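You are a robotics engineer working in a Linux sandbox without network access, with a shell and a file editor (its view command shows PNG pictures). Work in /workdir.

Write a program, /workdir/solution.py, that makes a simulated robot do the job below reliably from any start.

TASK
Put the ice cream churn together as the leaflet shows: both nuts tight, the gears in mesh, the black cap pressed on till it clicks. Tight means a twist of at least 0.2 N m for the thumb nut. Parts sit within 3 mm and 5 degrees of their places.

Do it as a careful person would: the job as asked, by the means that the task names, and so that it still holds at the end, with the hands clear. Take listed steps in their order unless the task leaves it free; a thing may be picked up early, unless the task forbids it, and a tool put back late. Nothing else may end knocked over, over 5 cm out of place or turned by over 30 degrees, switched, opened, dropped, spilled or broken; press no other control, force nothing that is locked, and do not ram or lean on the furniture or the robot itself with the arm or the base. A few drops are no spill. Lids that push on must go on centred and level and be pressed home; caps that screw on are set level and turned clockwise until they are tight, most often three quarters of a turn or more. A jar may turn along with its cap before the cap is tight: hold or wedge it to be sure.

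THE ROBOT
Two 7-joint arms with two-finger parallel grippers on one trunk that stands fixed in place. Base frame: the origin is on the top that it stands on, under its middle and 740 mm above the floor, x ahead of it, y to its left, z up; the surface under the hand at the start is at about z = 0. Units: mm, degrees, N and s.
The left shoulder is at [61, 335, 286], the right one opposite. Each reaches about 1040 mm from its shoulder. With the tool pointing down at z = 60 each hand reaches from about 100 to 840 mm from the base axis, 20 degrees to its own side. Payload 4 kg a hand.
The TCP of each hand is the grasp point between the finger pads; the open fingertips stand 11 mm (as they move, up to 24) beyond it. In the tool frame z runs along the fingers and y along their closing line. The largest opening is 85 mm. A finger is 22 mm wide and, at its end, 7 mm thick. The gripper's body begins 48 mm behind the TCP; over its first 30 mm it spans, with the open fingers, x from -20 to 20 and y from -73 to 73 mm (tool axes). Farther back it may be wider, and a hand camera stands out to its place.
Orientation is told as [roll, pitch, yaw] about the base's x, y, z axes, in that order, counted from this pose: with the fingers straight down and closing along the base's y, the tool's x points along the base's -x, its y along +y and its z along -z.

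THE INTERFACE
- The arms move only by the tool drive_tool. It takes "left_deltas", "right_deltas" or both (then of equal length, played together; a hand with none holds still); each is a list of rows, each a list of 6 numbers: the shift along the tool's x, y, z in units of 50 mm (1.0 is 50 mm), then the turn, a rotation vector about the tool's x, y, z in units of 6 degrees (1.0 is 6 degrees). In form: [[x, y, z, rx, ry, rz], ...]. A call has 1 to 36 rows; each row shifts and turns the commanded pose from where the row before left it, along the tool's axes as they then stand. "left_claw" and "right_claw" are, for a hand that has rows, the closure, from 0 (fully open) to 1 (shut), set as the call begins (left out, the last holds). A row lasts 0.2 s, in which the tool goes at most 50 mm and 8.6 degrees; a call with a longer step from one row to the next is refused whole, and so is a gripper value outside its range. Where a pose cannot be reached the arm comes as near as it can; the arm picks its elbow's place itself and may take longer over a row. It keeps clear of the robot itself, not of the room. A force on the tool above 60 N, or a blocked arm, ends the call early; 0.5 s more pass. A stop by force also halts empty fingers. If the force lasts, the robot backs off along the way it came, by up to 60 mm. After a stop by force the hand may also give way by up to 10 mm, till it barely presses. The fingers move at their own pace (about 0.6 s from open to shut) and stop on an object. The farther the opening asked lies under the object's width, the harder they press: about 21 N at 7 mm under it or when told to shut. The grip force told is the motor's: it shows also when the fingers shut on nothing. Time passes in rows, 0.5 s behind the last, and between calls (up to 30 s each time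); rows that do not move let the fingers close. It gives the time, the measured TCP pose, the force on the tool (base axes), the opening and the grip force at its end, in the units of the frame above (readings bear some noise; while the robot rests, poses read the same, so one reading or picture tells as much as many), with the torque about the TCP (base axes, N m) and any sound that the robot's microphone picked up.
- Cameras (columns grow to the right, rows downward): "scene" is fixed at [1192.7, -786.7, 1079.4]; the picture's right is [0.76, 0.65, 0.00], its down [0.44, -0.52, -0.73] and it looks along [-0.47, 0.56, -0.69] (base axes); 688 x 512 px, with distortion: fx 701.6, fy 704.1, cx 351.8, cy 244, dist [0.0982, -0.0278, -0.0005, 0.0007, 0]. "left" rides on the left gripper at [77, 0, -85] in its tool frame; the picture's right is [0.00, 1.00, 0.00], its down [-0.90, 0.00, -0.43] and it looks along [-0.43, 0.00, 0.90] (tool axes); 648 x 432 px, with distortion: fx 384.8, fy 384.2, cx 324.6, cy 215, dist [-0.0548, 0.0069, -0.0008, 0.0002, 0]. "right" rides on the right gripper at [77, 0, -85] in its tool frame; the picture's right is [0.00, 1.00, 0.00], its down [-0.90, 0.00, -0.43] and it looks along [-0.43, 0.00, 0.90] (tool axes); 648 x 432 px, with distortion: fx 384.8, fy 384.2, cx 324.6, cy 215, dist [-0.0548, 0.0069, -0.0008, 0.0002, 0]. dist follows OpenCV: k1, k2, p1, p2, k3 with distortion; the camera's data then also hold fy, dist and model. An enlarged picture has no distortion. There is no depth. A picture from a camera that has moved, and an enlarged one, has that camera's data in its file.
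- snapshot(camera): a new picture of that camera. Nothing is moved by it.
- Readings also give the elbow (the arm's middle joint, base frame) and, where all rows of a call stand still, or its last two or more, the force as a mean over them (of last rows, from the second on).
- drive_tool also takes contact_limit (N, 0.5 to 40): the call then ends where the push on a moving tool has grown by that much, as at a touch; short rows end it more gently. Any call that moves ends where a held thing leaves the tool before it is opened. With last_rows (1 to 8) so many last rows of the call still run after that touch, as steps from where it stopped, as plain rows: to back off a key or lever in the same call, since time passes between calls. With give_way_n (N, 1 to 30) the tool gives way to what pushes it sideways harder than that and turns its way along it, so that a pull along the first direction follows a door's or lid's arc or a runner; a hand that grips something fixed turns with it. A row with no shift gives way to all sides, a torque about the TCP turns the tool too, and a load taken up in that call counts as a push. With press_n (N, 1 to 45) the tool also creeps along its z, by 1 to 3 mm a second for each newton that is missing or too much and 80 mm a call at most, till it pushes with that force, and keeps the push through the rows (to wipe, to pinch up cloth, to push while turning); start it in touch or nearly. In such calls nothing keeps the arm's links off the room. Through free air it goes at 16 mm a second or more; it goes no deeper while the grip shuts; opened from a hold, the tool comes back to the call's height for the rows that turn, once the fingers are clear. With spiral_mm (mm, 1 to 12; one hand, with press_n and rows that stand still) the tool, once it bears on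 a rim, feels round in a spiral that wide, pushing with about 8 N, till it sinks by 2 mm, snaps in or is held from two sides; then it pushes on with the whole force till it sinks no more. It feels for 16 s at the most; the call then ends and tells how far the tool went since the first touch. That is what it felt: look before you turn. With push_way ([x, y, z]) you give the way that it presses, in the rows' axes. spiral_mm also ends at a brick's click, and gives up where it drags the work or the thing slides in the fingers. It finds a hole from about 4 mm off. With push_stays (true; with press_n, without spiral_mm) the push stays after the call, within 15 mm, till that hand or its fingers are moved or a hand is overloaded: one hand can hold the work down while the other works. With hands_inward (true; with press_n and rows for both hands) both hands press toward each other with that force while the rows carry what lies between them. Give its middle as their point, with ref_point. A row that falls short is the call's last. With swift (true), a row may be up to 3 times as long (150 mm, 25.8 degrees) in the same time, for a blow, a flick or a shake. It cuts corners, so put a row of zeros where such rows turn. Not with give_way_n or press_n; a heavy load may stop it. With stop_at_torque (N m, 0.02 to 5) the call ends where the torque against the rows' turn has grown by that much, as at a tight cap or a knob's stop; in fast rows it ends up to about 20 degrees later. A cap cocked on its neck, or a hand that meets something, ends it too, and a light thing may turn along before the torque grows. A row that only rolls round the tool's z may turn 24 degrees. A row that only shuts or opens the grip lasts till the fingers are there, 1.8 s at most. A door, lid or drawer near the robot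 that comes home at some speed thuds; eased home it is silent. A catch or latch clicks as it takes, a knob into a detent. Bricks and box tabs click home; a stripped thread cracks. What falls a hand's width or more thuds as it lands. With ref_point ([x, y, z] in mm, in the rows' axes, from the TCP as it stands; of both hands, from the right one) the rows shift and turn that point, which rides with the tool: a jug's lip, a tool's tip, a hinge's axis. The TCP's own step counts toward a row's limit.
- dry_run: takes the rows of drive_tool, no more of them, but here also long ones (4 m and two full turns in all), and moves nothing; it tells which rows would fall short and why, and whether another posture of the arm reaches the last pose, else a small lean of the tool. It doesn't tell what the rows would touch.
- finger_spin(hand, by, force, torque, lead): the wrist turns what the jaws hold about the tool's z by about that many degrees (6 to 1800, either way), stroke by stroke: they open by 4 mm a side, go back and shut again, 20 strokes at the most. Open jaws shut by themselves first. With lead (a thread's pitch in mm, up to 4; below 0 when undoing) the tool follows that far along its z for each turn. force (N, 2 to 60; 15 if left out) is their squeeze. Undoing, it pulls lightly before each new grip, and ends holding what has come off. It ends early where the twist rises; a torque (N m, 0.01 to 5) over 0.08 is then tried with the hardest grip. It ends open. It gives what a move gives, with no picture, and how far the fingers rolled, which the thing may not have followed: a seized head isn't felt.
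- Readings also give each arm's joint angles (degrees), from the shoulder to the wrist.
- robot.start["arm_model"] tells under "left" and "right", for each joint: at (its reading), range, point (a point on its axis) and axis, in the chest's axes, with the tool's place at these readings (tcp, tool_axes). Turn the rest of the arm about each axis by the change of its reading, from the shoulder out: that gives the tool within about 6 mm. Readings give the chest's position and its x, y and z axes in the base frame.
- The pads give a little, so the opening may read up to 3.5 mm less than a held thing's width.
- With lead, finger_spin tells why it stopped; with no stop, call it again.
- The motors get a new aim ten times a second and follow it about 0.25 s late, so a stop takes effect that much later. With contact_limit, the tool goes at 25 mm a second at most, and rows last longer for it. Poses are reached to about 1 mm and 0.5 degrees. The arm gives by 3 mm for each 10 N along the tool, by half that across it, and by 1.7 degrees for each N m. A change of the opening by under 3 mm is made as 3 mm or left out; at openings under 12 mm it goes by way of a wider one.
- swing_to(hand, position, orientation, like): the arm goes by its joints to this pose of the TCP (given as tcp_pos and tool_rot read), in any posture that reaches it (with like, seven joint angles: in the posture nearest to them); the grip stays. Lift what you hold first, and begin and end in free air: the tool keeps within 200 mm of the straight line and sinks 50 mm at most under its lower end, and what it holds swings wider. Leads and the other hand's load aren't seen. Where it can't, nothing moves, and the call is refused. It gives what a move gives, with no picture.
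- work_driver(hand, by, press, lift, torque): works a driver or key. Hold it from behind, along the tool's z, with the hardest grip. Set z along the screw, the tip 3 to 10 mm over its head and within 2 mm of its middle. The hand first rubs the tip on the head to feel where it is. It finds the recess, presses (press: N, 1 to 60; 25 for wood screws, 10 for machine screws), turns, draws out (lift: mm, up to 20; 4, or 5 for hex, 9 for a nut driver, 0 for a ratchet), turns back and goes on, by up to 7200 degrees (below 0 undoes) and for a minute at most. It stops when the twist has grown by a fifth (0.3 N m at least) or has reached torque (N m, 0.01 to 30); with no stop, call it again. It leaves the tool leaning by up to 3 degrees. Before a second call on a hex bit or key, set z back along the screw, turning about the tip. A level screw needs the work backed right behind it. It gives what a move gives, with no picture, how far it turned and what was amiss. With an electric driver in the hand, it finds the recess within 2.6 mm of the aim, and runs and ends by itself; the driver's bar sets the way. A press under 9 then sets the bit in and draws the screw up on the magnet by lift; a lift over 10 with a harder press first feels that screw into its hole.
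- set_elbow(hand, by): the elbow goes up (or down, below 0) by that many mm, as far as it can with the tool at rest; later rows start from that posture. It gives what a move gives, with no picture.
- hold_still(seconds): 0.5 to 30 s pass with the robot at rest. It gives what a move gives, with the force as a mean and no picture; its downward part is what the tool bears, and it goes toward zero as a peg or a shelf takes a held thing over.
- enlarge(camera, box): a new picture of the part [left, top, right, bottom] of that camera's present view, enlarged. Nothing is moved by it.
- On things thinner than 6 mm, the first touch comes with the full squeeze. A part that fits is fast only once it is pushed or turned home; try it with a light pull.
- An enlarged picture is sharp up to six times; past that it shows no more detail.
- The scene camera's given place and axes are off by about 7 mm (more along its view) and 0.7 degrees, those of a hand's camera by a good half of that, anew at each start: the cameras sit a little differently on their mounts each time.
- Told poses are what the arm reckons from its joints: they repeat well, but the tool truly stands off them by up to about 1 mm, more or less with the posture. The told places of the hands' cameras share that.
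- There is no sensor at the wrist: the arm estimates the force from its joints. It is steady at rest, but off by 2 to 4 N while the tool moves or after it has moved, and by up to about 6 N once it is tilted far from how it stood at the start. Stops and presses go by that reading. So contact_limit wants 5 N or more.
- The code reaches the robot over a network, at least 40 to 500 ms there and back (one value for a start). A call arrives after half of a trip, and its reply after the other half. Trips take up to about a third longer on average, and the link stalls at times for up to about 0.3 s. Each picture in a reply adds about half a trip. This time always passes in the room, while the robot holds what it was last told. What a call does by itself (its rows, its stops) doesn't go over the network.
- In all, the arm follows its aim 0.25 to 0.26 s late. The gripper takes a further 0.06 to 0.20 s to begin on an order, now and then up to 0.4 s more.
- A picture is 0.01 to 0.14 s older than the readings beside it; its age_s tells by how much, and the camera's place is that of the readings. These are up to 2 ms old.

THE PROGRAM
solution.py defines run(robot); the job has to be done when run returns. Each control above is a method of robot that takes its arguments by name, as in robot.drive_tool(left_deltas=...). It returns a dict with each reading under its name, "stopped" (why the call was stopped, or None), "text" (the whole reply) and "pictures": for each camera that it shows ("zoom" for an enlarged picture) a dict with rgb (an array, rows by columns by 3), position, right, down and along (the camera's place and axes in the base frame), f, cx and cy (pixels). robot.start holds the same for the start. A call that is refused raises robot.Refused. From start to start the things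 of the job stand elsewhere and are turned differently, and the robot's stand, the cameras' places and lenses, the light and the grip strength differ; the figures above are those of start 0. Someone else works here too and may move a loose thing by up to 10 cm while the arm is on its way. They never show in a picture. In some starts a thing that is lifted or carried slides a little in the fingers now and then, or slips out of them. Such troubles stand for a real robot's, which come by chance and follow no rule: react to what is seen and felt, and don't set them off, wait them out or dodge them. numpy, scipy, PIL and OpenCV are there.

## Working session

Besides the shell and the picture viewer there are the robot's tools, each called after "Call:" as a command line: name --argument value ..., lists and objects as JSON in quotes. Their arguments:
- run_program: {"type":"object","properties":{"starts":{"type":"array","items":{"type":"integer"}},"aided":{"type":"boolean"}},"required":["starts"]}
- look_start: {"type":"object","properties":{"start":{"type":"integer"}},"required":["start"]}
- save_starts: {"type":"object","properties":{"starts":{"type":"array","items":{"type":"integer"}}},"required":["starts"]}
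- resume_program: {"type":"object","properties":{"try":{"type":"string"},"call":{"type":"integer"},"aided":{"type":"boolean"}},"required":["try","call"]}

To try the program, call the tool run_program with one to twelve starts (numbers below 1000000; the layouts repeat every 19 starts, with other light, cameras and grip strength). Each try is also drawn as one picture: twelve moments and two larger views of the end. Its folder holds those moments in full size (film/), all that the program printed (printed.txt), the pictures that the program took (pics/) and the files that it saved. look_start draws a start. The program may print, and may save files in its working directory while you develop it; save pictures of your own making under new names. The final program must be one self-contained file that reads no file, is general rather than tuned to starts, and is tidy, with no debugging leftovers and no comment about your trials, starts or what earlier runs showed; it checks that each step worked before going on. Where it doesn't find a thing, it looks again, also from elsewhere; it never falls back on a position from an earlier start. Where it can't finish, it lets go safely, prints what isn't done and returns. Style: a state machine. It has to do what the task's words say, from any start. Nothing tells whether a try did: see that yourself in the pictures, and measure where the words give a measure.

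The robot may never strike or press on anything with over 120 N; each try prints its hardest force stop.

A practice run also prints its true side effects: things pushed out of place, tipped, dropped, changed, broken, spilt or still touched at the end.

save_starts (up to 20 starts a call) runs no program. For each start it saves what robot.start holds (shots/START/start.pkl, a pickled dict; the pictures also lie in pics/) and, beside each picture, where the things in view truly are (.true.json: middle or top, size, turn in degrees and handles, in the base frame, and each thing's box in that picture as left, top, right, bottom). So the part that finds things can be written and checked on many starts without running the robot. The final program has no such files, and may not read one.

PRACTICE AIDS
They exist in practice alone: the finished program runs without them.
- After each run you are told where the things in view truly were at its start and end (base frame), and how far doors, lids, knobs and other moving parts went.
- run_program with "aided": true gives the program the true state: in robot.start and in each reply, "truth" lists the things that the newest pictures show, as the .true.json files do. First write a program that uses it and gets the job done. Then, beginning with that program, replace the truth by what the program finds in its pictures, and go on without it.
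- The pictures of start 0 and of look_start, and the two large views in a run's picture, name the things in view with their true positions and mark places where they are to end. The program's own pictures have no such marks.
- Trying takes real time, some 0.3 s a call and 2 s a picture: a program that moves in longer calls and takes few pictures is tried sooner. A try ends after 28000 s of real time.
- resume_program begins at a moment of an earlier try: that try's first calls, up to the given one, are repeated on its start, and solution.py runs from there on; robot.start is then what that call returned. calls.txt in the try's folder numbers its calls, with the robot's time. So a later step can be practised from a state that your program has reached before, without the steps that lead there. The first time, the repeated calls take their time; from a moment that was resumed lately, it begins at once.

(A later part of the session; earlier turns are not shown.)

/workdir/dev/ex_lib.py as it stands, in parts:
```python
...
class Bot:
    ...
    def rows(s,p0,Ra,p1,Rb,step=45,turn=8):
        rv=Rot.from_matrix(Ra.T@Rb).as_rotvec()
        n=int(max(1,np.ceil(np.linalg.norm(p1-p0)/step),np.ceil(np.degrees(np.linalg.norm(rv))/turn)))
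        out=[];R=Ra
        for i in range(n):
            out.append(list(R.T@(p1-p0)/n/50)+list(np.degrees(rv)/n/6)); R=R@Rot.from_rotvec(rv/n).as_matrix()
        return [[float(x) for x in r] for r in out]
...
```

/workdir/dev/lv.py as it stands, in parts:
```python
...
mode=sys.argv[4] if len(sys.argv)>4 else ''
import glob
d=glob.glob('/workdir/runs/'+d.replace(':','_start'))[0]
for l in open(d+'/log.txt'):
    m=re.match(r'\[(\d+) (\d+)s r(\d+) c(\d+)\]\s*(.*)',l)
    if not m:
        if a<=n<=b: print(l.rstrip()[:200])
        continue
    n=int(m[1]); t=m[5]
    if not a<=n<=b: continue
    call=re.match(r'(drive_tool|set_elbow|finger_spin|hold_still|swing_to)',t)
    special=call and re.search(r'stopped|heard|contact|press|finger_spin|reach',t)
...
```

```bash
cd /workdir/dev; grep -n "STATE approach" ../runs/009_start17/log.txt | cut -c1-90; python3 lv.py 009:17 125 400 | cut -c1-420
```

```text
52:[44 153s r435 c70] STATE approach plan right canister final from (552.3 -369.3 12.2 yaw
85:[72 208s r574 c77] STATE approach plan left paddle final from (494.7 260.1 12.9 yaw 90.
115:[94 255s r691 c82] STATE approach plan right lid final from (679.5 -339.4 10.7 yaw -0.
149:[120 309s r807 c88] STATE approach plan left bridge final from (580.0 150.1 20.5 yaw 0
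181:[145 360s r913 c96] STATE approach plan left thumb nut final from (527.2 249.3 11.5 ya
280:[172 567s r1447 c102] STATE approach plan left thumb nut final from (722.0 164.9 12.0 
401:[201 797s r2099 c109] STATE approach plan left small gear final from (430.3 227.0 11.7
430:[222 836s r2180 c113] STATE approach plan left crank gear final from (495.2 370.2 13.1
460:[245 877s r2281 c121] STATE approach plan left black cap REST from (436.7 290.6 26.9 y
482:[264 921s r2393 c129] STATE approach plan left black cap REST from (618.8 288.1 20.6 y
503:[282 963s r2475 c137] STATE approach plan left black cap final from (619.8 296.1 12.0 
125 322s TRACK 032_125_track_bridge match 0.75 len 638 (579.4 150.3 21.5 yaw 0.1 tilt 1.0) d=[-0.58 0.14 1.09] r=[-0.91 -0.4 0.03]
126 326s {n12 contact_limit: 6.0} [580.3 171.0 36.6] [0.8 -0.1 180.0] [0.1 -1.0 0.5] 85.1 
129 330s HELD 033_129_held_bridge match 0.70 len 452 tool axes d=[0.04 -0.04 0.29] r=[-0.19 0.3 -0.09] hold [0.04 20.96 15.77]
138 345s HELD 034_138_held_bridge match 0.80 len 519 tool axes d=[-0.08 -0.08 -0.09] r=[1.09 -0.09 0.] hold [-0.05 20.88 15.68]
138 345s TRACK 035_138_track_pail match 0.66 len 2370 (549.9 -5.3 12.1 yaw 90.0 tilt 0.1) d=[-0.85 0.83 0.93] r=[0.02 -0.06 -0.03]
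138 345s TRACK 036_138_track_paddle match 0.79 len 111 (549.4 -4.6 26.1 yaw 56.8 tilt 0.3) d=[0.45 -0.27 0.11] r=[-0.07 -0.26 -3.35]
140 352s {n6 contact_limit: 6.0} [528.6 -4.4 199.3] [0.7 -0.3 -90.2] [-1.0 -1.7 -0.6] 70.0 
141 355s {n8 contact_limit: 6.0} [530.0 -5.4 176.9] [0.9 -0.3 -90.2] [-0.4 -1.0 3.8] 70.0 
145 360s TRACK 037_145_track_bridge match 0.72 len 577 (550.1 -5.3 161.6 yaw 89.9 tilt 0.1) d=[0.24 -0.01 -0.53] r=[0.03 -0.08 -0.08]
145 360s TRACK 038_145_track_bridge match 0.72 len 575 (550.1 -5.3 161.7 yaw 89.9 tilt 0.1) d=[0.22 0.03 -3.46] r=[0.04 -0.07 -0.08]
145 360s TRACK 039_145_track_bridge match 0.33 len 259 (549.1 -6.0 170.1 yaw 90.1 tilt 0.1) d=[-0.76 -0.75 0.94] r=[-0.05 -0.04 0.19]
145 360s STATE approach plan left thumb nut final from (527.2 249.3 11.5 yaw -5.9 tilt 0.3) lean 0 grip [0. 0. 28.09] goal (549.9 82.7 172.1 yaw -15.0 tilt 0.0)
149 368s TRACK 040_149_track_thumbnut match 0.94 len 128 (527.7 249.3 11.9 yaw -6.2 tilt 0.1) d=[0.53 0.01 0.46] r=[-0.16 -0.22 -0.27]
150 372s {n12 contact_limit: 6.0} [527.9 248.7 39.6] [-0.1 -0.2 -171.2] [-0.6 -1.1 1.5] 47.3 
153 376s HELD 041_153_held_thumbnut match 0.96 len 105 tool axes d=[0.9 0.09 -0.26] r=[-0.65 0.12 0.82] hold [0.9 0.09 27.83]
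160 389s HELD 042_160_held_thumbnut match 0.79 len 87 tool axes d=[0.04 0.03 -0.07] r=[-0.11 -0. 0.1] hold [0.94 0.12 27.76]
160 389s TRACK 043_160_track_pail match 0.64 len 2599 (549.7 -4.7 12.0 yaw 90.0 tilt 0.1) d=[-0.14 0.58 -0.13] r=[-0.04 -0.09 0.07]
162 394s {n7 contact_limit: 6.0} [549.8 82.6 205.7] [-0.6 0.0 -179.0] [-0.1 -0.8 1.4] 24.9 stopped in row 6 (left hand): the force on the tool changed by as much as was asked; the commanded pose now lies on the rows line as far along as the tool got 
163 443s finger_spin {hand: left by: 720 force: 15 torque: 0.3 lead: 1.0} [550.2 82.6 202.7] [1.1 0.1 0.9] [-0.3 -0.7 0.2] 37.2 {fingers rolled: 720.0 strokes: 5}
163 443s time_s: 443.0
left_tcp_pos: [550.2, 82.6, 202.7]
left_tool_rot: [1.1, 0.1, 0.9]
left_wrist_force: [-0.3, -0.7, 0.2]
left_mean force: [-0.46, -0.6, 0.25]
left_wrist_torque: [0.04, -0.15, -0.05]
left_wi ... 133.1]
left_elbow: [344.0, 298.0, 595.0]
right_tcp_pos: [401.9, -560.0, 380.3]
right_tool_rot: [0.2, 0.1, 90.3]
right_wrist_force: [1.3, 0.3, -0.9]
right_mean force: [1.27, 0.33, -0.87]
right_wrist_torque: [-0.25, 0.22, 0.04]
right_width: 85.1
right_grasp_force: 0.0
right_joint angles: [-18.5, 13.6, 20.8, 78.0, -4.6, 89.4, -50.9]
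right_elbow: [154.0, -368.2, 694.0]
chest position: [-0.1, -0.2, 285.7]
chest axes: [[1.0, 0.0, 0.0], [0.0, 1.0, 0.0], [0.0, 0.0, 1.0]]
fingers rolled: 720.0
strokes: 5
164 443s TRACK 044_164_track_thumbnut match 0.91 len 87 (550.0 83.3 175.9 yaw -21.1 tilt 0.0) d=[0.35 0. 0.99] r=[-0. 0.02 -6.14]
165 503s finger_spin {hand: left by: 720 force: 15 torque: 0.3 lead: 1.0} [551.5 83.4 200.3] [1.0 0.0 0.7] [-0.6 -1.2 0.0] 37.2 {fingers rolled: 720.0 strokes: 5}
165 503s time_s: 502.6
left_tcp_pos: [551.5, 83.4, 200.3]
left_tool_rot: [1.0, 0.0, 0.7]
left_wrist_force: [-0.6, -1.2, 0.0]
left_mean force: [-0.71, -1.22, -0.07]
left_wrist_torque: [0.18, -0.01, -0.13]
left_ ... 132.8]
left_elbow: [346.0, 301.0, 593.1]
right_tcp_pos: [401.9, -560.0, 380.3]
right_tool_rot: [0.2, 0.1, 90.3]
right_wrist_force: [1.4, 0.5, -1.1]
right_mean force: [1.36, 0.45, -0.98]
right_wrist_torque: [-0.26, 0.24, 0.07]
right_width: 85.1
right_grasp_force: 0.1
right_joint angles: [-18.5, 13.6, 20.8, 78.0, -4.6, 89.4, -50.9]
right_elbow: [154.0, -368.2, 694.0]
chest position: [-0.1, -0.2, 285.7]
chest axes: [[1.0, 0.0, 0.0], [0.0, 1.0, 0.0], [0.0, 0.0, 1.0]]
fingers rolled: 720.0
strokes: 5
166 503s TRACK 045_166_track_thumbnut match 0.88 len 102 (550.3 83.5 174.2 yaw -21.6 tilt 0.0) d=[0.62 0.19 1.7] r=[0. 0.03 -6.61]
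167 562s finger_spin {hand: left by: 720 force: 15 torque: 0.3 lead: 1.0} [551.0 82.8 197.2] [1.4 -0.7 0.7] [-0.9 -0.7 0.1] 36.7 {fingers rolled: 720.0 strokes: 5}
167 562s time_s: 561.8
left_tcp_pos: [551.0, 82.8, 197.2]
left_tool_rot: [1.4, -0.7, 0.7]
left_wrist_force: [-0.9, -0.7, 0.1]
left_mean force: [-0.94, -0.76, 0.03]
left_wrist_torque: [0.09, -0.32, 0.02]
left_w ... 131.9]
left_elbow: [345.1, 299.9, 594.0]
right_tcp_pos: [401.9, -560.0, 380.3]
right_tool_rot: [0.2, 0.1, 90.3]
right_wrist_force: [1.3, 0.6, -1.0]
right_mean force: [1.32, 0.58, -0.98]
right_wrist_torque: [-0.29, 0.23, 0.07]
right_width: 85.1
right_grasp_force: 0.0
right_joint angles: [-18.5, 13.6, 20.8, 78.0, -4.6, 89.4, -50.9]
right_elbow: [154.0, -368.2, 694.0]
chest position: [-0.1, -0.2, 285.7]
chest axes: [[1.0, 0.0, 0.0], [0.0, 1.0, 0.0], [0.0, 0.0, 1.0]]
fingers rolled: 720.0
strokes: 5
168 562s TRACK 046_168_track_thumbnut match 0.23 len 17 (549.6 83.6 168.0 yaw 12.6 tilt 0.0) d=[-0.06 0.29 -1.49] r=[-0. 0. 27.54]
172 567s TRACK 047_172_track_thumbnut match 0.88 len 126 (550.5 83.8 172.1 yaw 158.5 tilt 0.0) d=[0.83 0.5 0.06] r=[0.03 -0. -6.31]
172 567s TRACK 048_172_track_thumbnut match 0.88 len 126 (550.5 83.8 172.2 yaw 158.5 tilt 0.0) d=[0.79 0.5 -2.87] r=[0.02 0.01 -6.31]
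172 567s TRACK 049_172_track_thumbnut match 0.88 len 126 (550.4 83.8 172.3 yaw 158.5 tilt 0.0) d=[0.73 0.49 -6.77] r=[0.01 0.03 -6.29]
172 567s STATE approach plan left thumb nut final from (722.0 164.9 12.0 yaw 17.2 tilt 0.7) lean 1 grip [0. 0. 28.09] goal (549.8 -92.7 172.0 yaw -15.0 tilt 0.0)
176 575s TRACK 050_176_track_thumbnut match 0.94 len 129 (722.3 165.5 12.6 yaw 17.2 tilt 0.3) d=[0.28 0.59 0.56] r=[0.42 0.4 0.01]
177 579s {n12 contact_limit: 6.0} [723.0 164.5 40.0] [-0.2 0.1 62.3] [-0.2 -1.3 0.8] 46.8 
180 582s HELD 051_180_held_thumbnut match 0.98 len 107 tool axes d=[-0.03 -0.12 -0.31] r=[0.97 -0.24 0.48] hold [-0.03 -0.12 27.78]
187 596s HELD 052_187_held_thumbnut match 0.87 len 96 tool axes d=[0.05 -0. -0.] r=[0.07 0.25 0.11] hold [0.02 -0.12 27.78]
187 596s TRACK 053_187_track_pail match 0.66 len 2419 (550.2 -4.2 11.8 yaw 89.8 tilt 0.1) d=[0.49 0.51 -0.2] r=[-0. -0.07 -0.2]
189 601s {n7 contact_limit: 6.0} [550.4 -92.7 205.9] [0.9 0.2 30.5] [-0.7 -1.0 1.1] 24.1 stopped in row 5 (left hand): the force on the tool changed by as much as was asked; the commanded pose now lies on the rows line as far along as the tool got 
190 660s finger_spin {hand: left by: 720 force: 15 torque: 0.3 lead: 1.0} [549.5 -92.6 203.1] [1.6 -0.4 30.3] [0.1 -1.0 0.7] 36.4 {fingers rolled: 720.0 strokes: 5}
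190 660s time_s: 659.6
left_tcp_pos: [549.5, -92.6, 203.1]
left_tool_rot: [1.6, -0.4, 30.3]
left_wrist_force: [0.1, -1.0, 0.7]
left_mean force: [0.61, -1.43, 0.41]
left_wrist_torque: [0.05, -0.11, -0.03]
left_ ... 101.0]
left_elbow: [350.0, 139.1, 523.7]
right_tcp_pos: [401.9, -560.0, 380.3]
right_tool_rot: [0.2, 0.1, 90.3]
right_wrist_force: [1.4, 0.5, -0.8]
right_mean force: [1.43, 0.54, -0.79]
right_wrist_torque: [-0.23, 0.24, 0.08]
right_width: 85.1
right_grasp_force: 0.0
right_joint angles: [-18.5, 13.6, 20.8, 78.0, -4.6, 89.4, -50.9]
right_elbow: [154.0, -368.2, 694.0]
chest position: [-0.1, -0.2, 285.7]
chest axes: [[1.0, 0.0, 0.0], [0.0, 1.0, 0.0], [0.0, 0.0, 1.0]]
fingers rolled: 720.0
strokes: 5
191 660s TRACK 054_191_track_thumbnut match 0.91 len 110 (549.4 -92.3 176.2 yaw 7.8 tilt 0.0) d=[-0.58 -0.07 0.88] r=[0.01 -0.02 22.94]
192 719s finger_spin {hand: left by: 720 force: 15 torque: 0.3 lead: 1.0} [549.6 -93.8 200.6] [2.0 -0.6 29.9] [0.4 -0.5 0.9] 37.2 {fingers rolled: 720.0 strokes: 5}
192 719s time_s: 719.0
left_tcp_pos: [549.6, -93.8, 200.6]
left_tool_rot: [2.0, -0.6, 29.9]
left_wrist_force: [0.4, -0.5, 0.9]
left_mean force: [0.66, -0.98, 0.33]
left_wrist_torque: [0.02, -0.06, -0.07]
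left_ ... 101.7]
left_elbow: [348.0, 135.0, 522.1]
right_tcp_pos: [401.9, -560.0, 380.3]
right_tool_rot: [0.2, 0.1, 90.3]
right_wrist_force: [1.3, 0.6, -0.9]
right_mean force: [1.28, 0.57, -0.87]
right_wrist_torque: [-0.23, 0.24, 0.04]
right_width: 85.1
right_grasp_force: 0.1
right_joint angles: [-18.5, 13.6, 20.8, 78.0, -4.6, 89.4, -50.8]
right_elbow: [154.0, -368.2, 694.0]
chest position: [-0.1, -0.2, 285.7]
chest axes: [[1.0, 0.0, 0.0], [0.0, 1.0, 0.0], [0.0, 0.0, 1.0]]
fingers rolled: 720.0
strokes: 5
193 719s TRACK 055_193_track_thumbnut match 0.92 len 113 (549.2 -92.6 174.1 yaw -22.7 tilt 0.0) d=[-0.7 -0.38 1.28] r=[0.02 -0.03 -7.5]
194 778s finger_spin {hand: left by: 720 force: 15 torque: 0.3 lead: 1.0} [549.1 -93.1 197.5] [1.9 -1.0 29.9] [0.8 -0.2 0.2] 36.7 {fingers rolled: 720.0 strokes: 5}
194 778s time_s: 778.4
left_tcp_pos: [549.1, -93.1, 197.5]
left_tool_rot: [1.9, -1.0, 29.9]
left_wrist_force: [0.8, -0.2, 0.2]
left_mean force: [0.93, -0.61, 0.04]
left_wrist_torque: [0.0, 0.1, -0.11]
left_wid ... 101.5]
left_elbow: [347.0, 135.0, 524.1]
right_tcp_pos: [401.9, -559.9, 380.3]
right_tool_rot: [0.2, 0.1, 90.3]
right_wrist_force: [1.0, 0.5, -0.7]
right_mean force: [1.08, 0.47, -0.72]
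right_wrist_torque: [-0.23, 0.18, 0.07]
right_width: 85.1
right_grasp_force: 0.2
right_joint angles: [-18.5, 13.6, 20.8, 78.0, -4.6, 89.4, -50.8]
right_elbow: [154.0, -368.2, 694.0]
chest position: [-0.1, -0.2, 285.7]
chest axes: [[1.0, 0.0, 0.0], [0.0, 1.0, 0.0], [0.0, 0.0, 1.0]]
fingers rolled: 720.0
strokes: 5
195 778s TRACK 056_195_track_thumbnut match 0.91 len 111 (549.2 -92.4 172.3 yaw 7.4 tilt 0.0) d=[-0.75 -0.25 2.51] r=[0.02 -0.03 22.58]
196 792s finger_spin {hand: left by: 720 force: 15 torque: 0.3 lead: 1.0} [549.3 -93.8 197.5] [1.2 -0.1 8.8] [0.4 -1.0 0.8] 36.1 the twist at the wrist rose to the torque asked for {fingers rolled: 11.0 strokes: 2}
196 792s time_s: 791.5
left_tcp_pos: [549.3, -93.8, 197.5]
left_tool_rot: [1.2, -0.1, 8.8]
left_wrist_force: [0.4, -1.0, 0.8]
left_mean force: [0.49, -0.97, 0.79]
left_wrist_torque: [0.0, 0.09, -0.04]
left_wid ... 01.9, -559.9, 380.3]
right_tool_rot: [0.2, 0.1, 90.3]
right_wrist_force: [1.1, 0.4, -0.8]
right_mean force: [1.08, 0.52, -0.8]
right_wrist_torque: [-0.23, 0.2, 0.06]
right_width: 85.1
right_grasp_force: 0.0
right_joint angles: [-18.5, 13.6, 20.8, 78.0, -4.6, 89.4, -50.8]
right_elbow: [154.0, -368.2, 694.0]
chest position: [-0.1, -0.2, 285.7]
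chest axes: [[1.0, 0.0, 0.0], [0.0, 1.0, 0.0], [0.0, 0.0, 1.0]]
fingers rolled: 11.0
strokes: 2
stopped: the twist at the wrist rose to the torque asked for
197 792s TRACK 057_197_track_thumbnut match 0.94 len 108 (549.2 -92.8 171.9 yaw 15.8 tilt 0.0) d=[-0.71 -0.65 2.19] r=[0. -0.05 30.96]
201 797s TRACK 058_201_track_thumbnut match 0.88 len 126 (548.9 -92.6 172.0 yaw -44.1 tilt 0.0) d=[-1. -0.45 0.17] r=[-0.04 -0. -7.27]
201 797s TRACK 059_201_track_thumbnut match 0.88 len 126 (548.9 -92.6 172.1 yaw -44.0 tilt 0.0) d=[-1.04 -0.46 -2.76] r=[-0.04 0.01 -7.26]
201 797s TRACK 060_201_track_thumbnut match 0.27 len 39 (549.6 -92.5 180.7 yaw -43.4 tilt 0.0) d=[-0.37 -0.28 1.83] r=[0. 0.02 -6.59]
201 797s STATE approach plan left small gear final from (430.3 227.0 11.7 yaw 32.0 tilt 0.1) lean 0 grip [0. 0. 35.45] goal (549.1 -3.3 171.8 yaw 56.7 tilt 0.0)
205 806s TRACK 061_205_track_smallgear match 0.81 len 253 (431.4 227.8 11.7 yaw 32.1 tilt 0.2) d=[1.16 0.77 -0.04] r=[0.02 -0.14 0.07]
206 810s {n13 contact_limit: 6.0} [432.4 227.0 46.9] [0.1 -0.1 47.3] [0.4 -1.3 1.0] 38.1 
209 813s HELD 062_209_held_smallgear match 0.83 len 149 tool axes d=[0.16 -0.19 0.41] r=[0.77 -0.12 0.09] hold [0.16 -0.19 35.86]
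216 826s HELD 063_216_held_smallgear match 0.70 len 125 tool axes d=[0.07 -0.01 -0.1] r=[0.03 0. 0.2] hold [0.23 -0.2 35.76]
216 826s TRACK 064_216_track_paddle match 0.67 len 58 (550.1 -3.5 25.7 yaw 60.2 tilt 0.2) d=[0.29 0.02 -0.06] r=[0.06 0.02 3.45]
218 831s {n9 contact_limit: 6.0} [550.7 -3.7 207.4] [0.8 0.0 75.2] [-0.3 -0.4 3.4] 16.0 
222 836s TRACK 065_222_track_smallgear match 0.71 len 223 (549.4 -3.5 172.3 yaw 60.1 tilt 0.1) d=[-0.01 -0. 0.48] r=[-0.02 -0.05 -0.07]
222 836s TRACK 066_222_track_smallgear match 0.70 len 223 (549.4 -3.6 172.5 yaw 60.1 tilt 0.1) d=[-0.03 -0.09 -2.35] r=[-0.02 -0.05 -0.07]
222 836s TRACK 067_222_track_smallgear match 0.24 len 76 (549.3 -3.7 178.9 yaw 60.6 tilt 0.0) d=[-0.08 -0.21 0.09] r=[-0.02 0.01 0.43]
222 836s STATE approach plan left crank gear final from (495.2 370.2 13.1 yaw -79.0 tilt 0.3) lean 0 grip [20. 0. 42.5] goal (508.1 -4.0 171.8 yaw -125.1 tilt 0.0)
226 843s TRACK 068_226_track_crankgear match 0.72 len 489 (495.2 371.2 11.8 yaw -79.0 tilt 0.2) d=[-0.08 1. -1.31] r=[-0.07 0.11 0.02]
227 847s {n13 contact_limit: 6.0} [500.3 350.8 54.1] [-0.2 0.0 100.9] [0.2 -0.2 2.0] 33.6 
230 850s HELD 069_230_held_crankgear match 0.76 len 387 tool axes d=[-0.13 0.28 0.56] r=[-0.07 0.07 -0.73] hold [-20.13 0.28 43.06]
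239 866s HELD 070_239_held_crankgear match 0.74 len 378 tool axes d=[0.04 -0.04 -0.07] r=[0.06 -0.02 -0.01] hold [-20.09 0.24 42.99]
239 866s TRACK 071_239_track_bridge match 0.73 len 920 (550.8 -3.5 161.2 yaw 89.3 tilt 0.2) d=[0.3 0.69 -0.07] r=[-0.06 -0.12 -0.44]
239 866s TRACK 072_239_track_smallgear match 0.74 len 470 (549.5 -3.1 171.3 yaw 60.0 tilt 0.1) d=[0.15 0.46 -0.95] r=[0.11 -0.05 -0.03]
241 872s {n9 contact_limit: 6.0} [497.3 -20.4 214.4] [-0.2 0.1 53.4] [-1.7 -0.1 3.8] 12.3 
245 877s TRACK 073_245_track_crankgear match 0.78 len 589 (508.4 -3.2 171.7 yaw -125.8 tilt 0.1) d=[-0.01 -0.2 -0.16] r=[-0.05 -0.11 0.41]
245 877s TRACK 074_245_track_crankgear match 0.78 len 589 (508.4 -3.2 171.7 yaw -125.8 tilt 0.1) d=[-0.03 -0.22 -3.13] r=[-0.05 -0.1 0.4]
245 877s TRACK 075_245_track_crankgear match 0.21 len 163 (508.5 -3.2 180.6 yaw -125.8 tilt 0.0) d=[0.03 -0.2 1.79] r=[-0.01 0.02 0.38]
245 877s STATE approach plan left black cap REST from (436.7 290.6 26.9 yaw -1.8 tilt 179.7) lean 30 grip [-3.47 12.94 -11.21] goal (622.0 302.9 20.6 yaw -15.0 tilt 90.0)
249 888s TRACK 076_249_track_blackcap match 0.68 len 74 (436.9 291.2 26.2 yaw -1.3 tilt 179.7) d=[0.14 0.65 -0.64] r=[0.02 0.06 0.53]
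250 892s {n13 contact_limit: 6.0} [434.0 276.9 37.0] [0.0 -30.5 73.3] [-0.5 -2.0 2.6] 37.2 
253 896s HELD 077_253_held_blackcap match 0.39 len 31 tool axes d=[0.43 0.01 0.17] r=[0.05 -0.37 -0.35] hold [-5.57 0.01 16.58]
256 904s HELD 078_256_held_blackcap match 0.38 len 30 tool axes d=[-0.02 0.03 0.02] r=[0.02 -0.26 -0.28] hold [-5.59 0.04 16.6]
257 908s {n11 contact_limit: 6.0} [626.6 313.5 33.1] [-1.3 60.9 73.4] [-3.0 -1.8 5.6] 14.8 
264 921s STATE approach plan left black cap REST from (618.8 288.1 20.6 yaw -15.4 tilt 90.0) lean 45 grip [-4.84 -18.08 25.72] goal (619.8 294.7 11.6 yaw -30.0 tilt 0.0)
268 934s TRACK 080_268_track_blackcap match 0.83 len 72 (618.8 288.4 19.9 yaw -15.4 tilt 89.9) d=[0.02 0.34 -0.78] r=[0.17 0.05 -0.01]
269 938s {n12 contact_limit: 6.0} [627.1 312.5 37.7] [2.3 44.7 76.1] [0.0 0.5 1.6] 37.2 
272 941s HELD 081_272_held_blackcap match 0.71 len 42 tool axes d=[0.57 -0.21 0.13] r=[0.07 0.17 -1.1] hold [5.52 -0.21 31.55]
275 949s HELD 082_275_held_blackcap match 0.69 len 41 tool axes d=[0.03 -0.01 0.02] r=[0.02 0.14 -0.07] hold [5.55 -0.22 31.57]
276 953s {n11 contact_limit: 6.0} [607.2 281.3 37.8] [1.5 -45.5 43.0] [1.0 -1.5 2.6] 14.8 stopped in row 11 (left hand): the force on the tool changed by as much as was asked; the commanded pose now lies on the rows line as far along as the tool got 
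282 963s STATE approach plan left black cap final from (619.8 296.1 12.0 yaw -1.8 tilt 0.1) lean 0 grip [0. 0. 27.47] goal (508.4 -3.0 180.8 yaw -66.2 tilt 0.0)
286 975s TRACK 084_286_track_blackcap match 0.86 len 88 (619.7 295.9 12.0 yaw -1.5 tilt 0.1) d=[-0.05 -0.16 -0.01] r=[-0.04 -0.01 0.31]
287 979s {n13 contact_limit: 6.0} [620.5 295.8 38.5] [-0.1 0.2 133.6] [-0.9 0.2 1.8] 36.4 
290 983s HELD 085_290_held_blackcap match 0.65 len 49 tool axes d=[0.29 0.02 -0.53] r=[0.01 -0.01 0.08] hold [0.29 0.02 26.94]
297 996s HELD 086_297_held_blackcap match 0.68 len 51 tool axes d=[0.07 -0. -0.13] r=[0.02 -0.1 0.05] hold [0.36 0.02 26.81]
297 996s TRACK 087_297_track_bridge match 0.76 len 687 (550.7 -3.6 161.4 yaw 89.3 tilt 0.1) d=[-0.1 -0.09 0.19] r=[-0.01 0.1 -0.]
299 1001s {n7 contact_limit: 6.0} [509.1 -3.0 208.7] [0.0 0.5 69.3] [0.4 -1.4 0.4] 14.3 stopped in row 6 (left hand): the force on the tool changed by as much as was asked; the commanded pose now lies on the rows line as far along as the tool got {heard: snap}
300 1003s {n5 press_n: 25.0 } [509.1 -3.1 208.6] [-0.3 0.4 69.3] [-7.2 3.8 25.4] 14.3 
305 1011s {n5 press_n: 38.0 } [508.5 -3.5 222.7] [-0.6 0.2 69.3] [-9.8 7.1 35.4] 0.0 
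308 1014s TRACK 088_308_track_blackcap match 0.84 len 73 (508.2 -3.2 182.4 yaw -65.8 tilt 0.1) d=[-0.1 -0.1 1.56] r=[-0.06 -0.03 0.17]
308 1014s TRACK 089_308_track_blackcap match 0.84 len 73 (508.2 -3.3 182.6 yaw -65.5 tilt 0.1) d=[-0.14 -0.22 -1.24] r=[-0.05 -0.02 0.47]
308 1014s TRACK 090_308_track_blackcap match 0.19 len 17 (508.3 -3.1 187.9 yaw -65.6 tilt 0.0) d=[-0.06 -0. 0.03] r=[-0. 0.01 0.42]
309 1022s END
```

View /workdir/runs/009_start17/film.png

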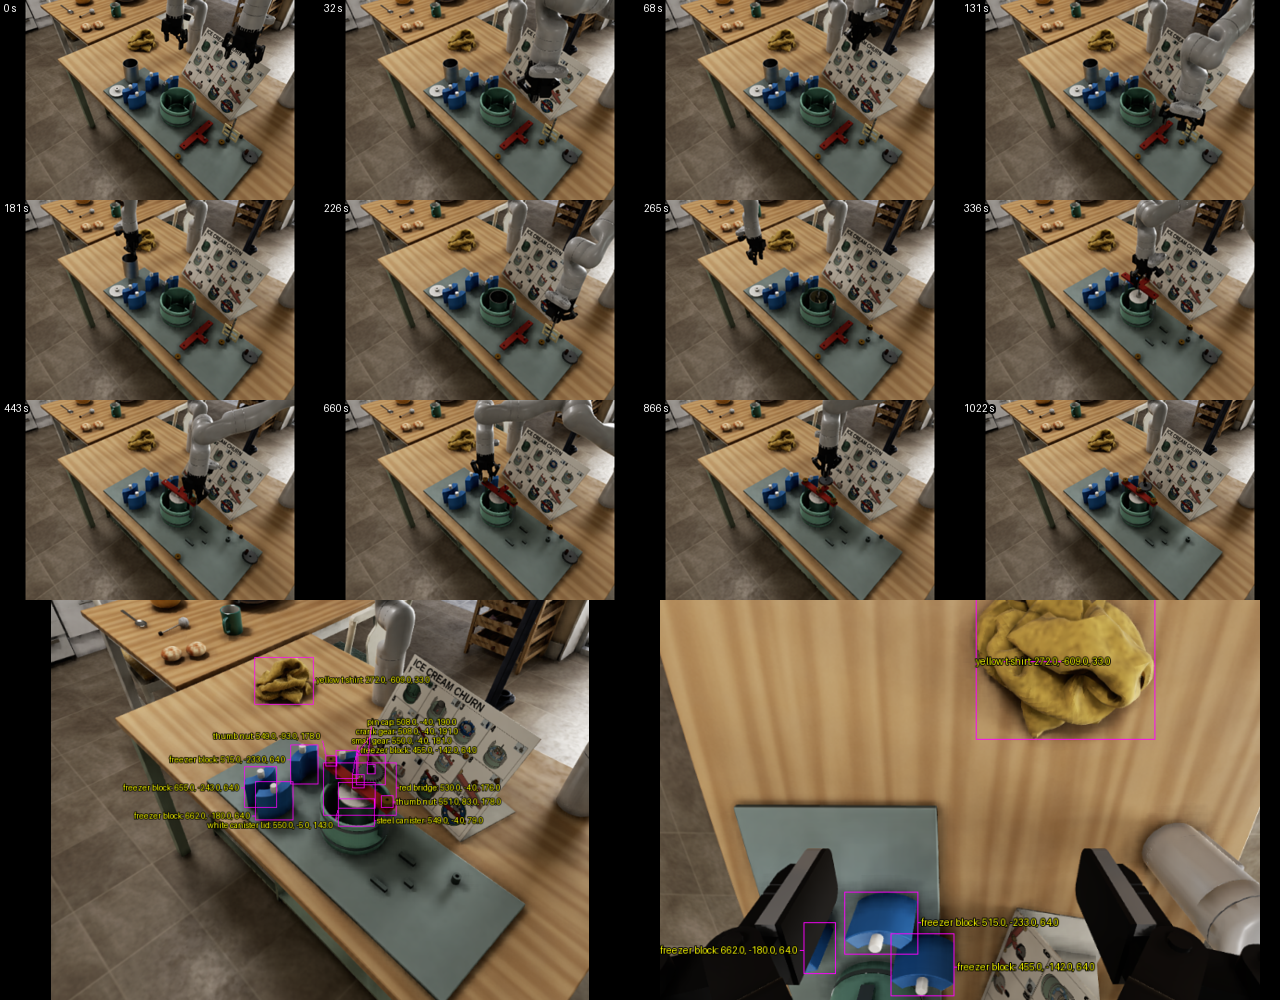

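```bash
cd /workdir/dev; python3 - <<'E'
s=open('lv.py').read()
s=s.replace("    if not m:\n        if a<=n<=b: print(l.rstrip()[:200])\n        continue","    if not m:\n        if a<=n<=b and not re.match(r'(left_|right_|chest|fingers|strokes|stopped)',l): print(l.rstrip()[:200])\n        continue")
s=s.replace("    call=re.match(","    if t.startswith('time_s'): continue\n    if t.startswith('TRACK') and n==lastn and kindof(t)==lastk: continue\n    lastn,lastk=n,(kindof(t) if t.startswith('TRACK') else '')\n    t=re.sub(r'stopped in row \\d+ \\(\\w+ hand\\): the force on the tool changed by as much as was asked; the commanded pose now lies on the rows. line as far along as the tool got','TOUCH',t)\n    t=re.sub(r'^(TRACK|HELD) (\\d+)_\\d+_(track|held)_',r'\\1 \\2 ',t)\n    call=re.match(")
s=s.replace("import glob\n","import glob\nlastn=lastk=None\nkindof=lambda t:t.split()[1].split('_')[-1]\n")
open('lv.py','w').write(s)
E
python3 lv.py 009:4 165 330 r | cut -c1-250
```

```text
166 388s {n7 contact_limit: 6.0} [549.8 34.2 205.9] [0.3 -0.1 -81.2] [-0.6 2.4 2.6] 24.0 stopped in row 6 (left hand): the force on the tool changed by as much as was asked; the commanded pose now lies on the rows line as far along as the tool got 
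167 436s finger_spin {hand: left by: 720 force: 15 torque: 0.3 lead: 1.0} [549.9 33.8 203.3] [-0.3 0.7 98.7] [0.0 2.3 0.4] 37.2 {fingers rolled: 720.0 strokes: 5}
168 436s TRACK 044 thumbnut match 0.95 len 129 (549.8 33.1 175.7 yaw 16.2 tilt 0.0) d=[0.25 0. 0.47] r=[-0.01 0. 1.14]
169 496s finger_spin {hand: left by: 720 force: 15 torque: 0.3 lead: 1.0} [549.7 34.0 201.4] [-0.6 1.2 98.2] [0.1 1.5 0.7] 37.2 {fingers rolled: 720.0 strokes: 6}
170 496s TRACK 045 thumbnut match 0.95 len 130 (550.0 33.2 173.8 yaw 45.6 tilt 0.0) d=[0.43 0.13 0.51] r=[-0.02 0. 30.59]
171 556s finger_spin {hand: left by: 720 force: 15 torque: 0.3 lead: 1.0} [550.2 35.3 199.1] [-1.4 1.5 98.7] [-1.1 0.8 0.5] 37.2 {fingers rolled: 720.0 strokes: 6}
172 556s TRACK 046 thumbnut match 0.96 len 128 (549.9 33.6 172.0 yaw 46.4 tilt 0.0) d=[0.35 0.56 0.91] r=[-0.03 0. 31.41]
173 569s finger_spin {hand: left by: 720 force: 15 torque: 0.3 lead: 1.0} [549.7 35.3 199.1] [-1.5 0.8 72.9] [-0.7 -0.8 1.1] 36.5 the twist at the wrist rose to the torque asked for {fingers rolled: 11.0 strokes: 2}
174 569s TRACK 047 thumbnut match 0.97 len 132 (549.9 33.8 172.2 yaw 22.4 tilt 0.0) d=[0.34 0.73 1.12] r=[-0. 0.01 7.42]
178 575s TRACK 048 thumbnut match 0.95 len 131 (549.8 34.2 172.0 yaw 172.5 tilt 0.1) d=[0.24 1.15 -0.08] r=[0.06 0.02 3.31]
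178 575s STATE approach plan left thumb nut REST from (761.7 216.8 16.0 yaw 5.8 tilt 179.0) lean 46 grip [-9.62 2.58 -11.28] goal (581.5 271.8 26.5 yaw 17.9 tilt 100.0)
182 584s TRACK 051 thumbnut match 0.82 len 133 (763.0 215.9 16.3 yaw 7.3 tilt 179.9) d=[1.35 -0.88 0.3] r=[0.03 0.85 1.48]
183 589s {n13 contact_limit: 6.0} [752.9 213.0 27.3] [-0.2 -45.3 22.5] [1.2 1.6 1.6] 46.3 
186 592s HELD 052 thumbnut match 0.84 len 130 tool axes d=[-0.38 -0.11 0.51] r=[-0.18 0.2 0.33] hold [0.55 -0.11 15.53]
189 600s HELD 053 thumbnut match 0.93 len 144 tool axes d=[0.02 0.01 -0.05] r=[-0.11 0.08 -0.12] hold [0.58 -0.1 15.47]
190 604s {n11 contact_limit: 6.0} [583.9 281.5 39.1] [-0.7 34.8 74.8] [-1.7 -1.4 8.0] 25.9 
196 616s RECOG 054_196_recog_thumbnut [579.61 264.65 23.18] match 0.74 len 223 merit 176 (586.9 274.1 23.3 yaw -13.2 tilt 90.1)
196 616s STATE approach plan left thumb nut REST from (586.9 274.1 23.3 yaw -13.2 tilt 90.1) lean 31 grip [12.64 12.64 23.21] goal (579.6 264.7 11.0 yaw 30.0 tilt 0.0)
200 627s TRACK 055 thumbnut match 0.92 len 125 (587.5 274.4 24.1 yaw -13.1 tilt 89.9) d=[0.59 0.34 0.77] r=[-0.43 -1.28 -0.08]
201 631s {n12 contact_limit: 6.0} [580.3 252.3 41.6] [-8.3 -29.9 81.0] [0.2 1.9 1.1] 47.3 
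204 635s HELD 056 thumbnut match 0.90 len 97 tool axes d=[0.22 0.41 0.09] r=[1.3 0.03 -2.42] hold [-10.94 0.41 27.18]
207 642s HELD 057 thumbnut match 0.99 len 107 tool axes d=[0.12 -0.04 -0.04] r=[0.89 0.24 -0.24] hold [-10.82 0.36 27.14]
208 645s {n11 contact_limit: 6.0} [584.8 282.7 34.5] [-2.4 59.8 69.9] [-3.0 -1.7 6.7] 24.5 stopped in row 11 (left hand): the force on the tool changed by as much as was asked; the commanded pose now lies on the rows line as far along as the tool got
215 659s RECOG 058_215_recog_thumbnut [579.34 265.55 19.] match 0.93 len 256 merit 244 (579.2 265.8 11.8 yaw 1.1 tilt 0.2)
215 659s STATE approach plan left thumb nut REST from (579.2 265.8 11.8 yaw 1.1 tilt 0.2) lean 0 grip [0. 0. 28.09] goal (579.6 264.7 11.0 yaw 0.0 tilt 0.0)
219 671s TRACK 059 thumbnut match 0.94 len 129 (579.5 265.4 11.9 yaw 1.1 tilt 0.1) d=[0.29 -0.41 0.11] r=[-0.11 0.06 -0.01]
220 675s {n12 contact_limit: 6.0} [580.0 265.4 39.0] [-0.3 0.4 166.1] [-0.8 0.2 2.2] 47.3 
223 679s HELD 060 thumbnut match 0.95 len 99 tool axes d=[-0.2 -0.03 -0.41] r=[0.03 -0.25 -8.65] hold [-0.2 -0.03 27.68]
225 681s HELD 061 thumbnut match 0.95 len 100 tool axes d=[0.03 0.02 -0.03] r=[-0.04 0.02 -0.5] hold [-0.17 -0.01 27.65]
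226 685s {n11 contact_limit: 6.0} [579.4 264.6 39.0] [0.0 0.1 155.9] [-1.2 0.8 1.8] 24.5 stopped in row 11 (left hand): the force on the tool changed by as much as was asked; the commanded pose now lies on the rows line as far along as the tool got 
232 694s RECOG 062_232_recog_thumbnut [579.32 264.66 18.85] match 0.73 len 200 merit 155 (578.9 264.8 11.9 yaw 0.3 tilt 2.9)
232 694s STATE approach plan left thumb nut REST from (578.9 264.8 11.9 yaw 0.3 tilt 2.9) lean 3 grip [0. 0. 28.09] goal (579.6 264.7 11.0 yaw 0.0 tilt 0.0)
236 705s TRACK 063 thumbnut match 0.95 len 131 (579.2 264.4 12.1 yaw 0.0 tilt 0.4) d=[0.26 -0.38 0.13] r=[-2.45 -0.74 -0.21]
237 709s {n13 contact_limit: 6.0} [579.1 265.4 40.1] [0.1 -0.5 105.2] [-0.4 0.6 1.1] 46.8 
240 712s HELD 064 thumbnut match 0.97 len 102 tool axes d=[0.56 -0.02 0.72] r=[0.08 0.31 5.04] hold [0.56 -0.02 28.81]
242 714s HELD 065 thumbnut match 0.97 len 102 tool axes d=[-0.05 0. 0.07] r=[0.05 -0.02 0.32] hold [0.51 -0.02 28.88]
243 718s {n11 contact_limit: 6.0} [579.1 265.8 40.4] [-0.1 0.0 110.4] [-1.8 0.2 1.8] 24.5 stopped in row 11 (left hand): the force on the tool changed by as much as was asked; the commanded pose now lies on the rows line as far along as the tool got 
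249 726s RECOG 066_249_recog_thumbnut [579.31 265.37 19.02] match 0.88 len 264 merit 243 (579.0 265.0 12.2 yaw -0.5 tilt 0.3)
249 726s STATE approach plan left thumb nut REST from (579.0 265.0 12.2 yaw -0.5 tilt 0.3) lean 0 grip [0. 0. 28.09] goal (579.6 264.7 11.0 yaw 0.0 tilt 0.0)
253 738s TRACK 067 thumbnut match 0.93 len 128 (579.2 264.7 12.0 yaw -0.2 tilt 0.1) d=[0.2 -0.25 -0.13] r=[-0.09 -0.25 0.24]
254 742s {n13 contact_limit: 6.0} [579.1 265.5 40.5] [0.0 -0.3 134.5] [0.0 -0.4 2.1] 47.3 
257 746s HELD 068 thumbnut match 0.93 len 126 tool axes d=[0.04 -0.05 0.25] r=[0.16 -0.16 -0.35] hold [0.04 -0.05 28.34]
259 748s HELD 069 thumbnut match 0.93 len 127 tool axes d=[-0.02 0. 0.02] r=[0.02 -0.05 0.] hold [0.01 -0.05 28.37]
260 751s {n11 contact_limit: 6.0} [579.9 265.1 40.0] [0.0 0.2 135.0] [-0.3 1.2 3.3] 25.9 stopped in row 11 (left hand): the force on the tool changed by as much as was asked; the commanded pose now lies on the rows line as far along as the tool got 
266 760s RECOG 070_266_recog_thumbnut [580. 265.04 19.13] match 0.83 len 243 merit 214 (579.3 264.7 11.7 yaw 0.4 tilt 0.3)
266 760s STATE approach plan left thumb nut REST from (579.3 264.7 11.7 yaw 0.4 tilt 0.3) lean 0 grip [0. 0. 28.09] goal (579.6 264.7 11.0 yaw 0.0 tilt 0.0)
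270 774s TRACK 071 thumbnut match 0.94 len 129 (579.7 264.7 12.0 yaw 0.3 tilt 0.1) d=[0.34 0.02 0.28] r=[0.25 -0.14 -0.09]
271 779s {n12 contact_limit: 6.0} [580.2 265.1 39.7] [0.0 -0.1 135.1] [0.3 0.1 2.9] 47.3 
274 782s HELD 072 thumbnut match 0.94 len 128 tool axes d=[-0.26 -0.08 0.2] r=[0.34 0.01 -0.23] hold [-0.26 -0.08 28.29]
276 784s HELD 073 thumbnut match 0.94 len 128 tool axes d=[-0.02 0. 0.02] r=[0.06 -0.08 0.03] hold [-0.28 -0.08 28.31]
277 787s {n11 contact_limit: 6.0} [579.2 265.1 39.8] [0.4 0.0 134.6] [0.1 -0.1 1.7] 25.9 stopped in row 10 (left hand): the force on the tool changed by as much as was asked; the commanded pose now lies on the rows line as far along as the tool got 
283 796s RECOG 074_283_recog_thumbnut [578.92 265.21 18.99] match 0.72 len 201 merit 153 (578.6 265.4 11.4 yaw 1.8 tilt 2.4)
283 796s STATE approach plan left thumb nut REST from (578.6 265.4 11.4 yaw 1.8 tilt 2.4) lean 2 grip [0. 0. 28.09] goal (579.6 264.7 11.0 yaw 0.0 tilt 0.0)
287 808s TRACK 075 thumbnut match 0.97 len 132 (579.4 264.8 12.1 yaw 0.1 tilt 0.6) d=[0.75 -0.51 0.7] r=[-1.83 -0.16 -1.67]
288 812s {n12 contact_limit: 6.0} [579.3 264.7 39.8] [0.6 -0.8 75.3] [-0.4 -0.6 0.3] 47.3 
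291 815s HELD 076 thumbnut match 0.99 len 103 tool axes d=[-0.66 -0.08 0.26] r=[0.52 -0.03 -7.35] hold [-0.66 -0.08 28.35]
293 817s HELD 077 thumbnut match 1.00 len 103 tool axes d=[-0.03 0.02 0.03] r=[-0.01 -0.05 -0.38] hold [-0.69 -0.07 28.38]
294 821s {n11 contact_limit: 6.0} [579.9 264.9 40.1] [0.4 -0.3 67.1] [-1.4 -0.2 1.5] 24.0 stopped in row 11 (left hand): the force on the tool changed by as much as was asked; the commanded pose now lies on the rows line as far along as the tool got 
300 831s RECOG 078_300_recog_thumbnut [580.07 265.67 19.22] match 0.93 len 277 merit 265 (579.6 265.5 12.2 yaw -0.0 tilt 0.2)
300 831s TROUBLE choose no hand can take the thumb nut
301 837s STATE survey
305 849s RECOG 079_305_recog_pail [573.33 -23.33 76.] match 0.61 len 1933 merit 1196 (550.2 -53.9 10.9 yaw 90.0 tilt 0.3)
305 849s RECOG pail [550. -163.33 76.] match 0.14 len 429 merit -1165 (533.0 -128.0 13.0 yaw 28.7 tilt 0.8)
305 849s TRACK 080 pail match 0.61 len 1916 (549.4 -53.7 11.5 yaw 90.0 tilt 0.0) d=[-0.16 1.19 -0.62] r=[-0.03 -0.01 -0.04]
309 860s RECOG 082_309_recog_thumbnut [579.33 267.67 20.] match 0.92 len 269 merit 254 (579.5 265.5 12.1 yaw -0.1 tilt 0.2)
309 860s RECOG small gear [579.33 267.67 20.] match 0.14 len 98 merit -263 (588.0 255.3 25.9 yaw 60.5 tilt 93.1)
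309 860s TROUBLE choose no hand can take the thumb nut
310 869s STATE survey
314 881s RECOG 083_314_recog_pail [573.33 -23.33 76.] match 0.62 len 1976 merit 1245 (549.8 -53.8 11.0 yaw 89.9 tilt 0.2)
314 881s RECOG pail [550. -163.33 76.] match 0.12 len 349 merit -1171 (529.3 -121.3 8.9 yaw 19.7 tilt 1.1)
314 881s TRACK 084 pail match 0.62 len 1976 (549.3 -53.8 11.2 yaw 89.9 tilt 0.0) d=[-0.27 0.04 0.11] r=[-0.01 -0.04 -0.14]
318 892s RECOG 086_318_recog_thumbnut [579.33 267.67 20.] match 0.87 len 255 merit 233 (579.7 265.5 12.2 yaw 0.1 tilt 0.1)
318 892s RECOG small gear [579.33 267.67 20.] match 0.10 len 64 merit -272 (588.3 263.2 13.7 yaw 35.3 tilt 75.4)
318 892s TROUBLE choose no hand can take the thumb nut
319 901s DEV STOP
319 901s END
```

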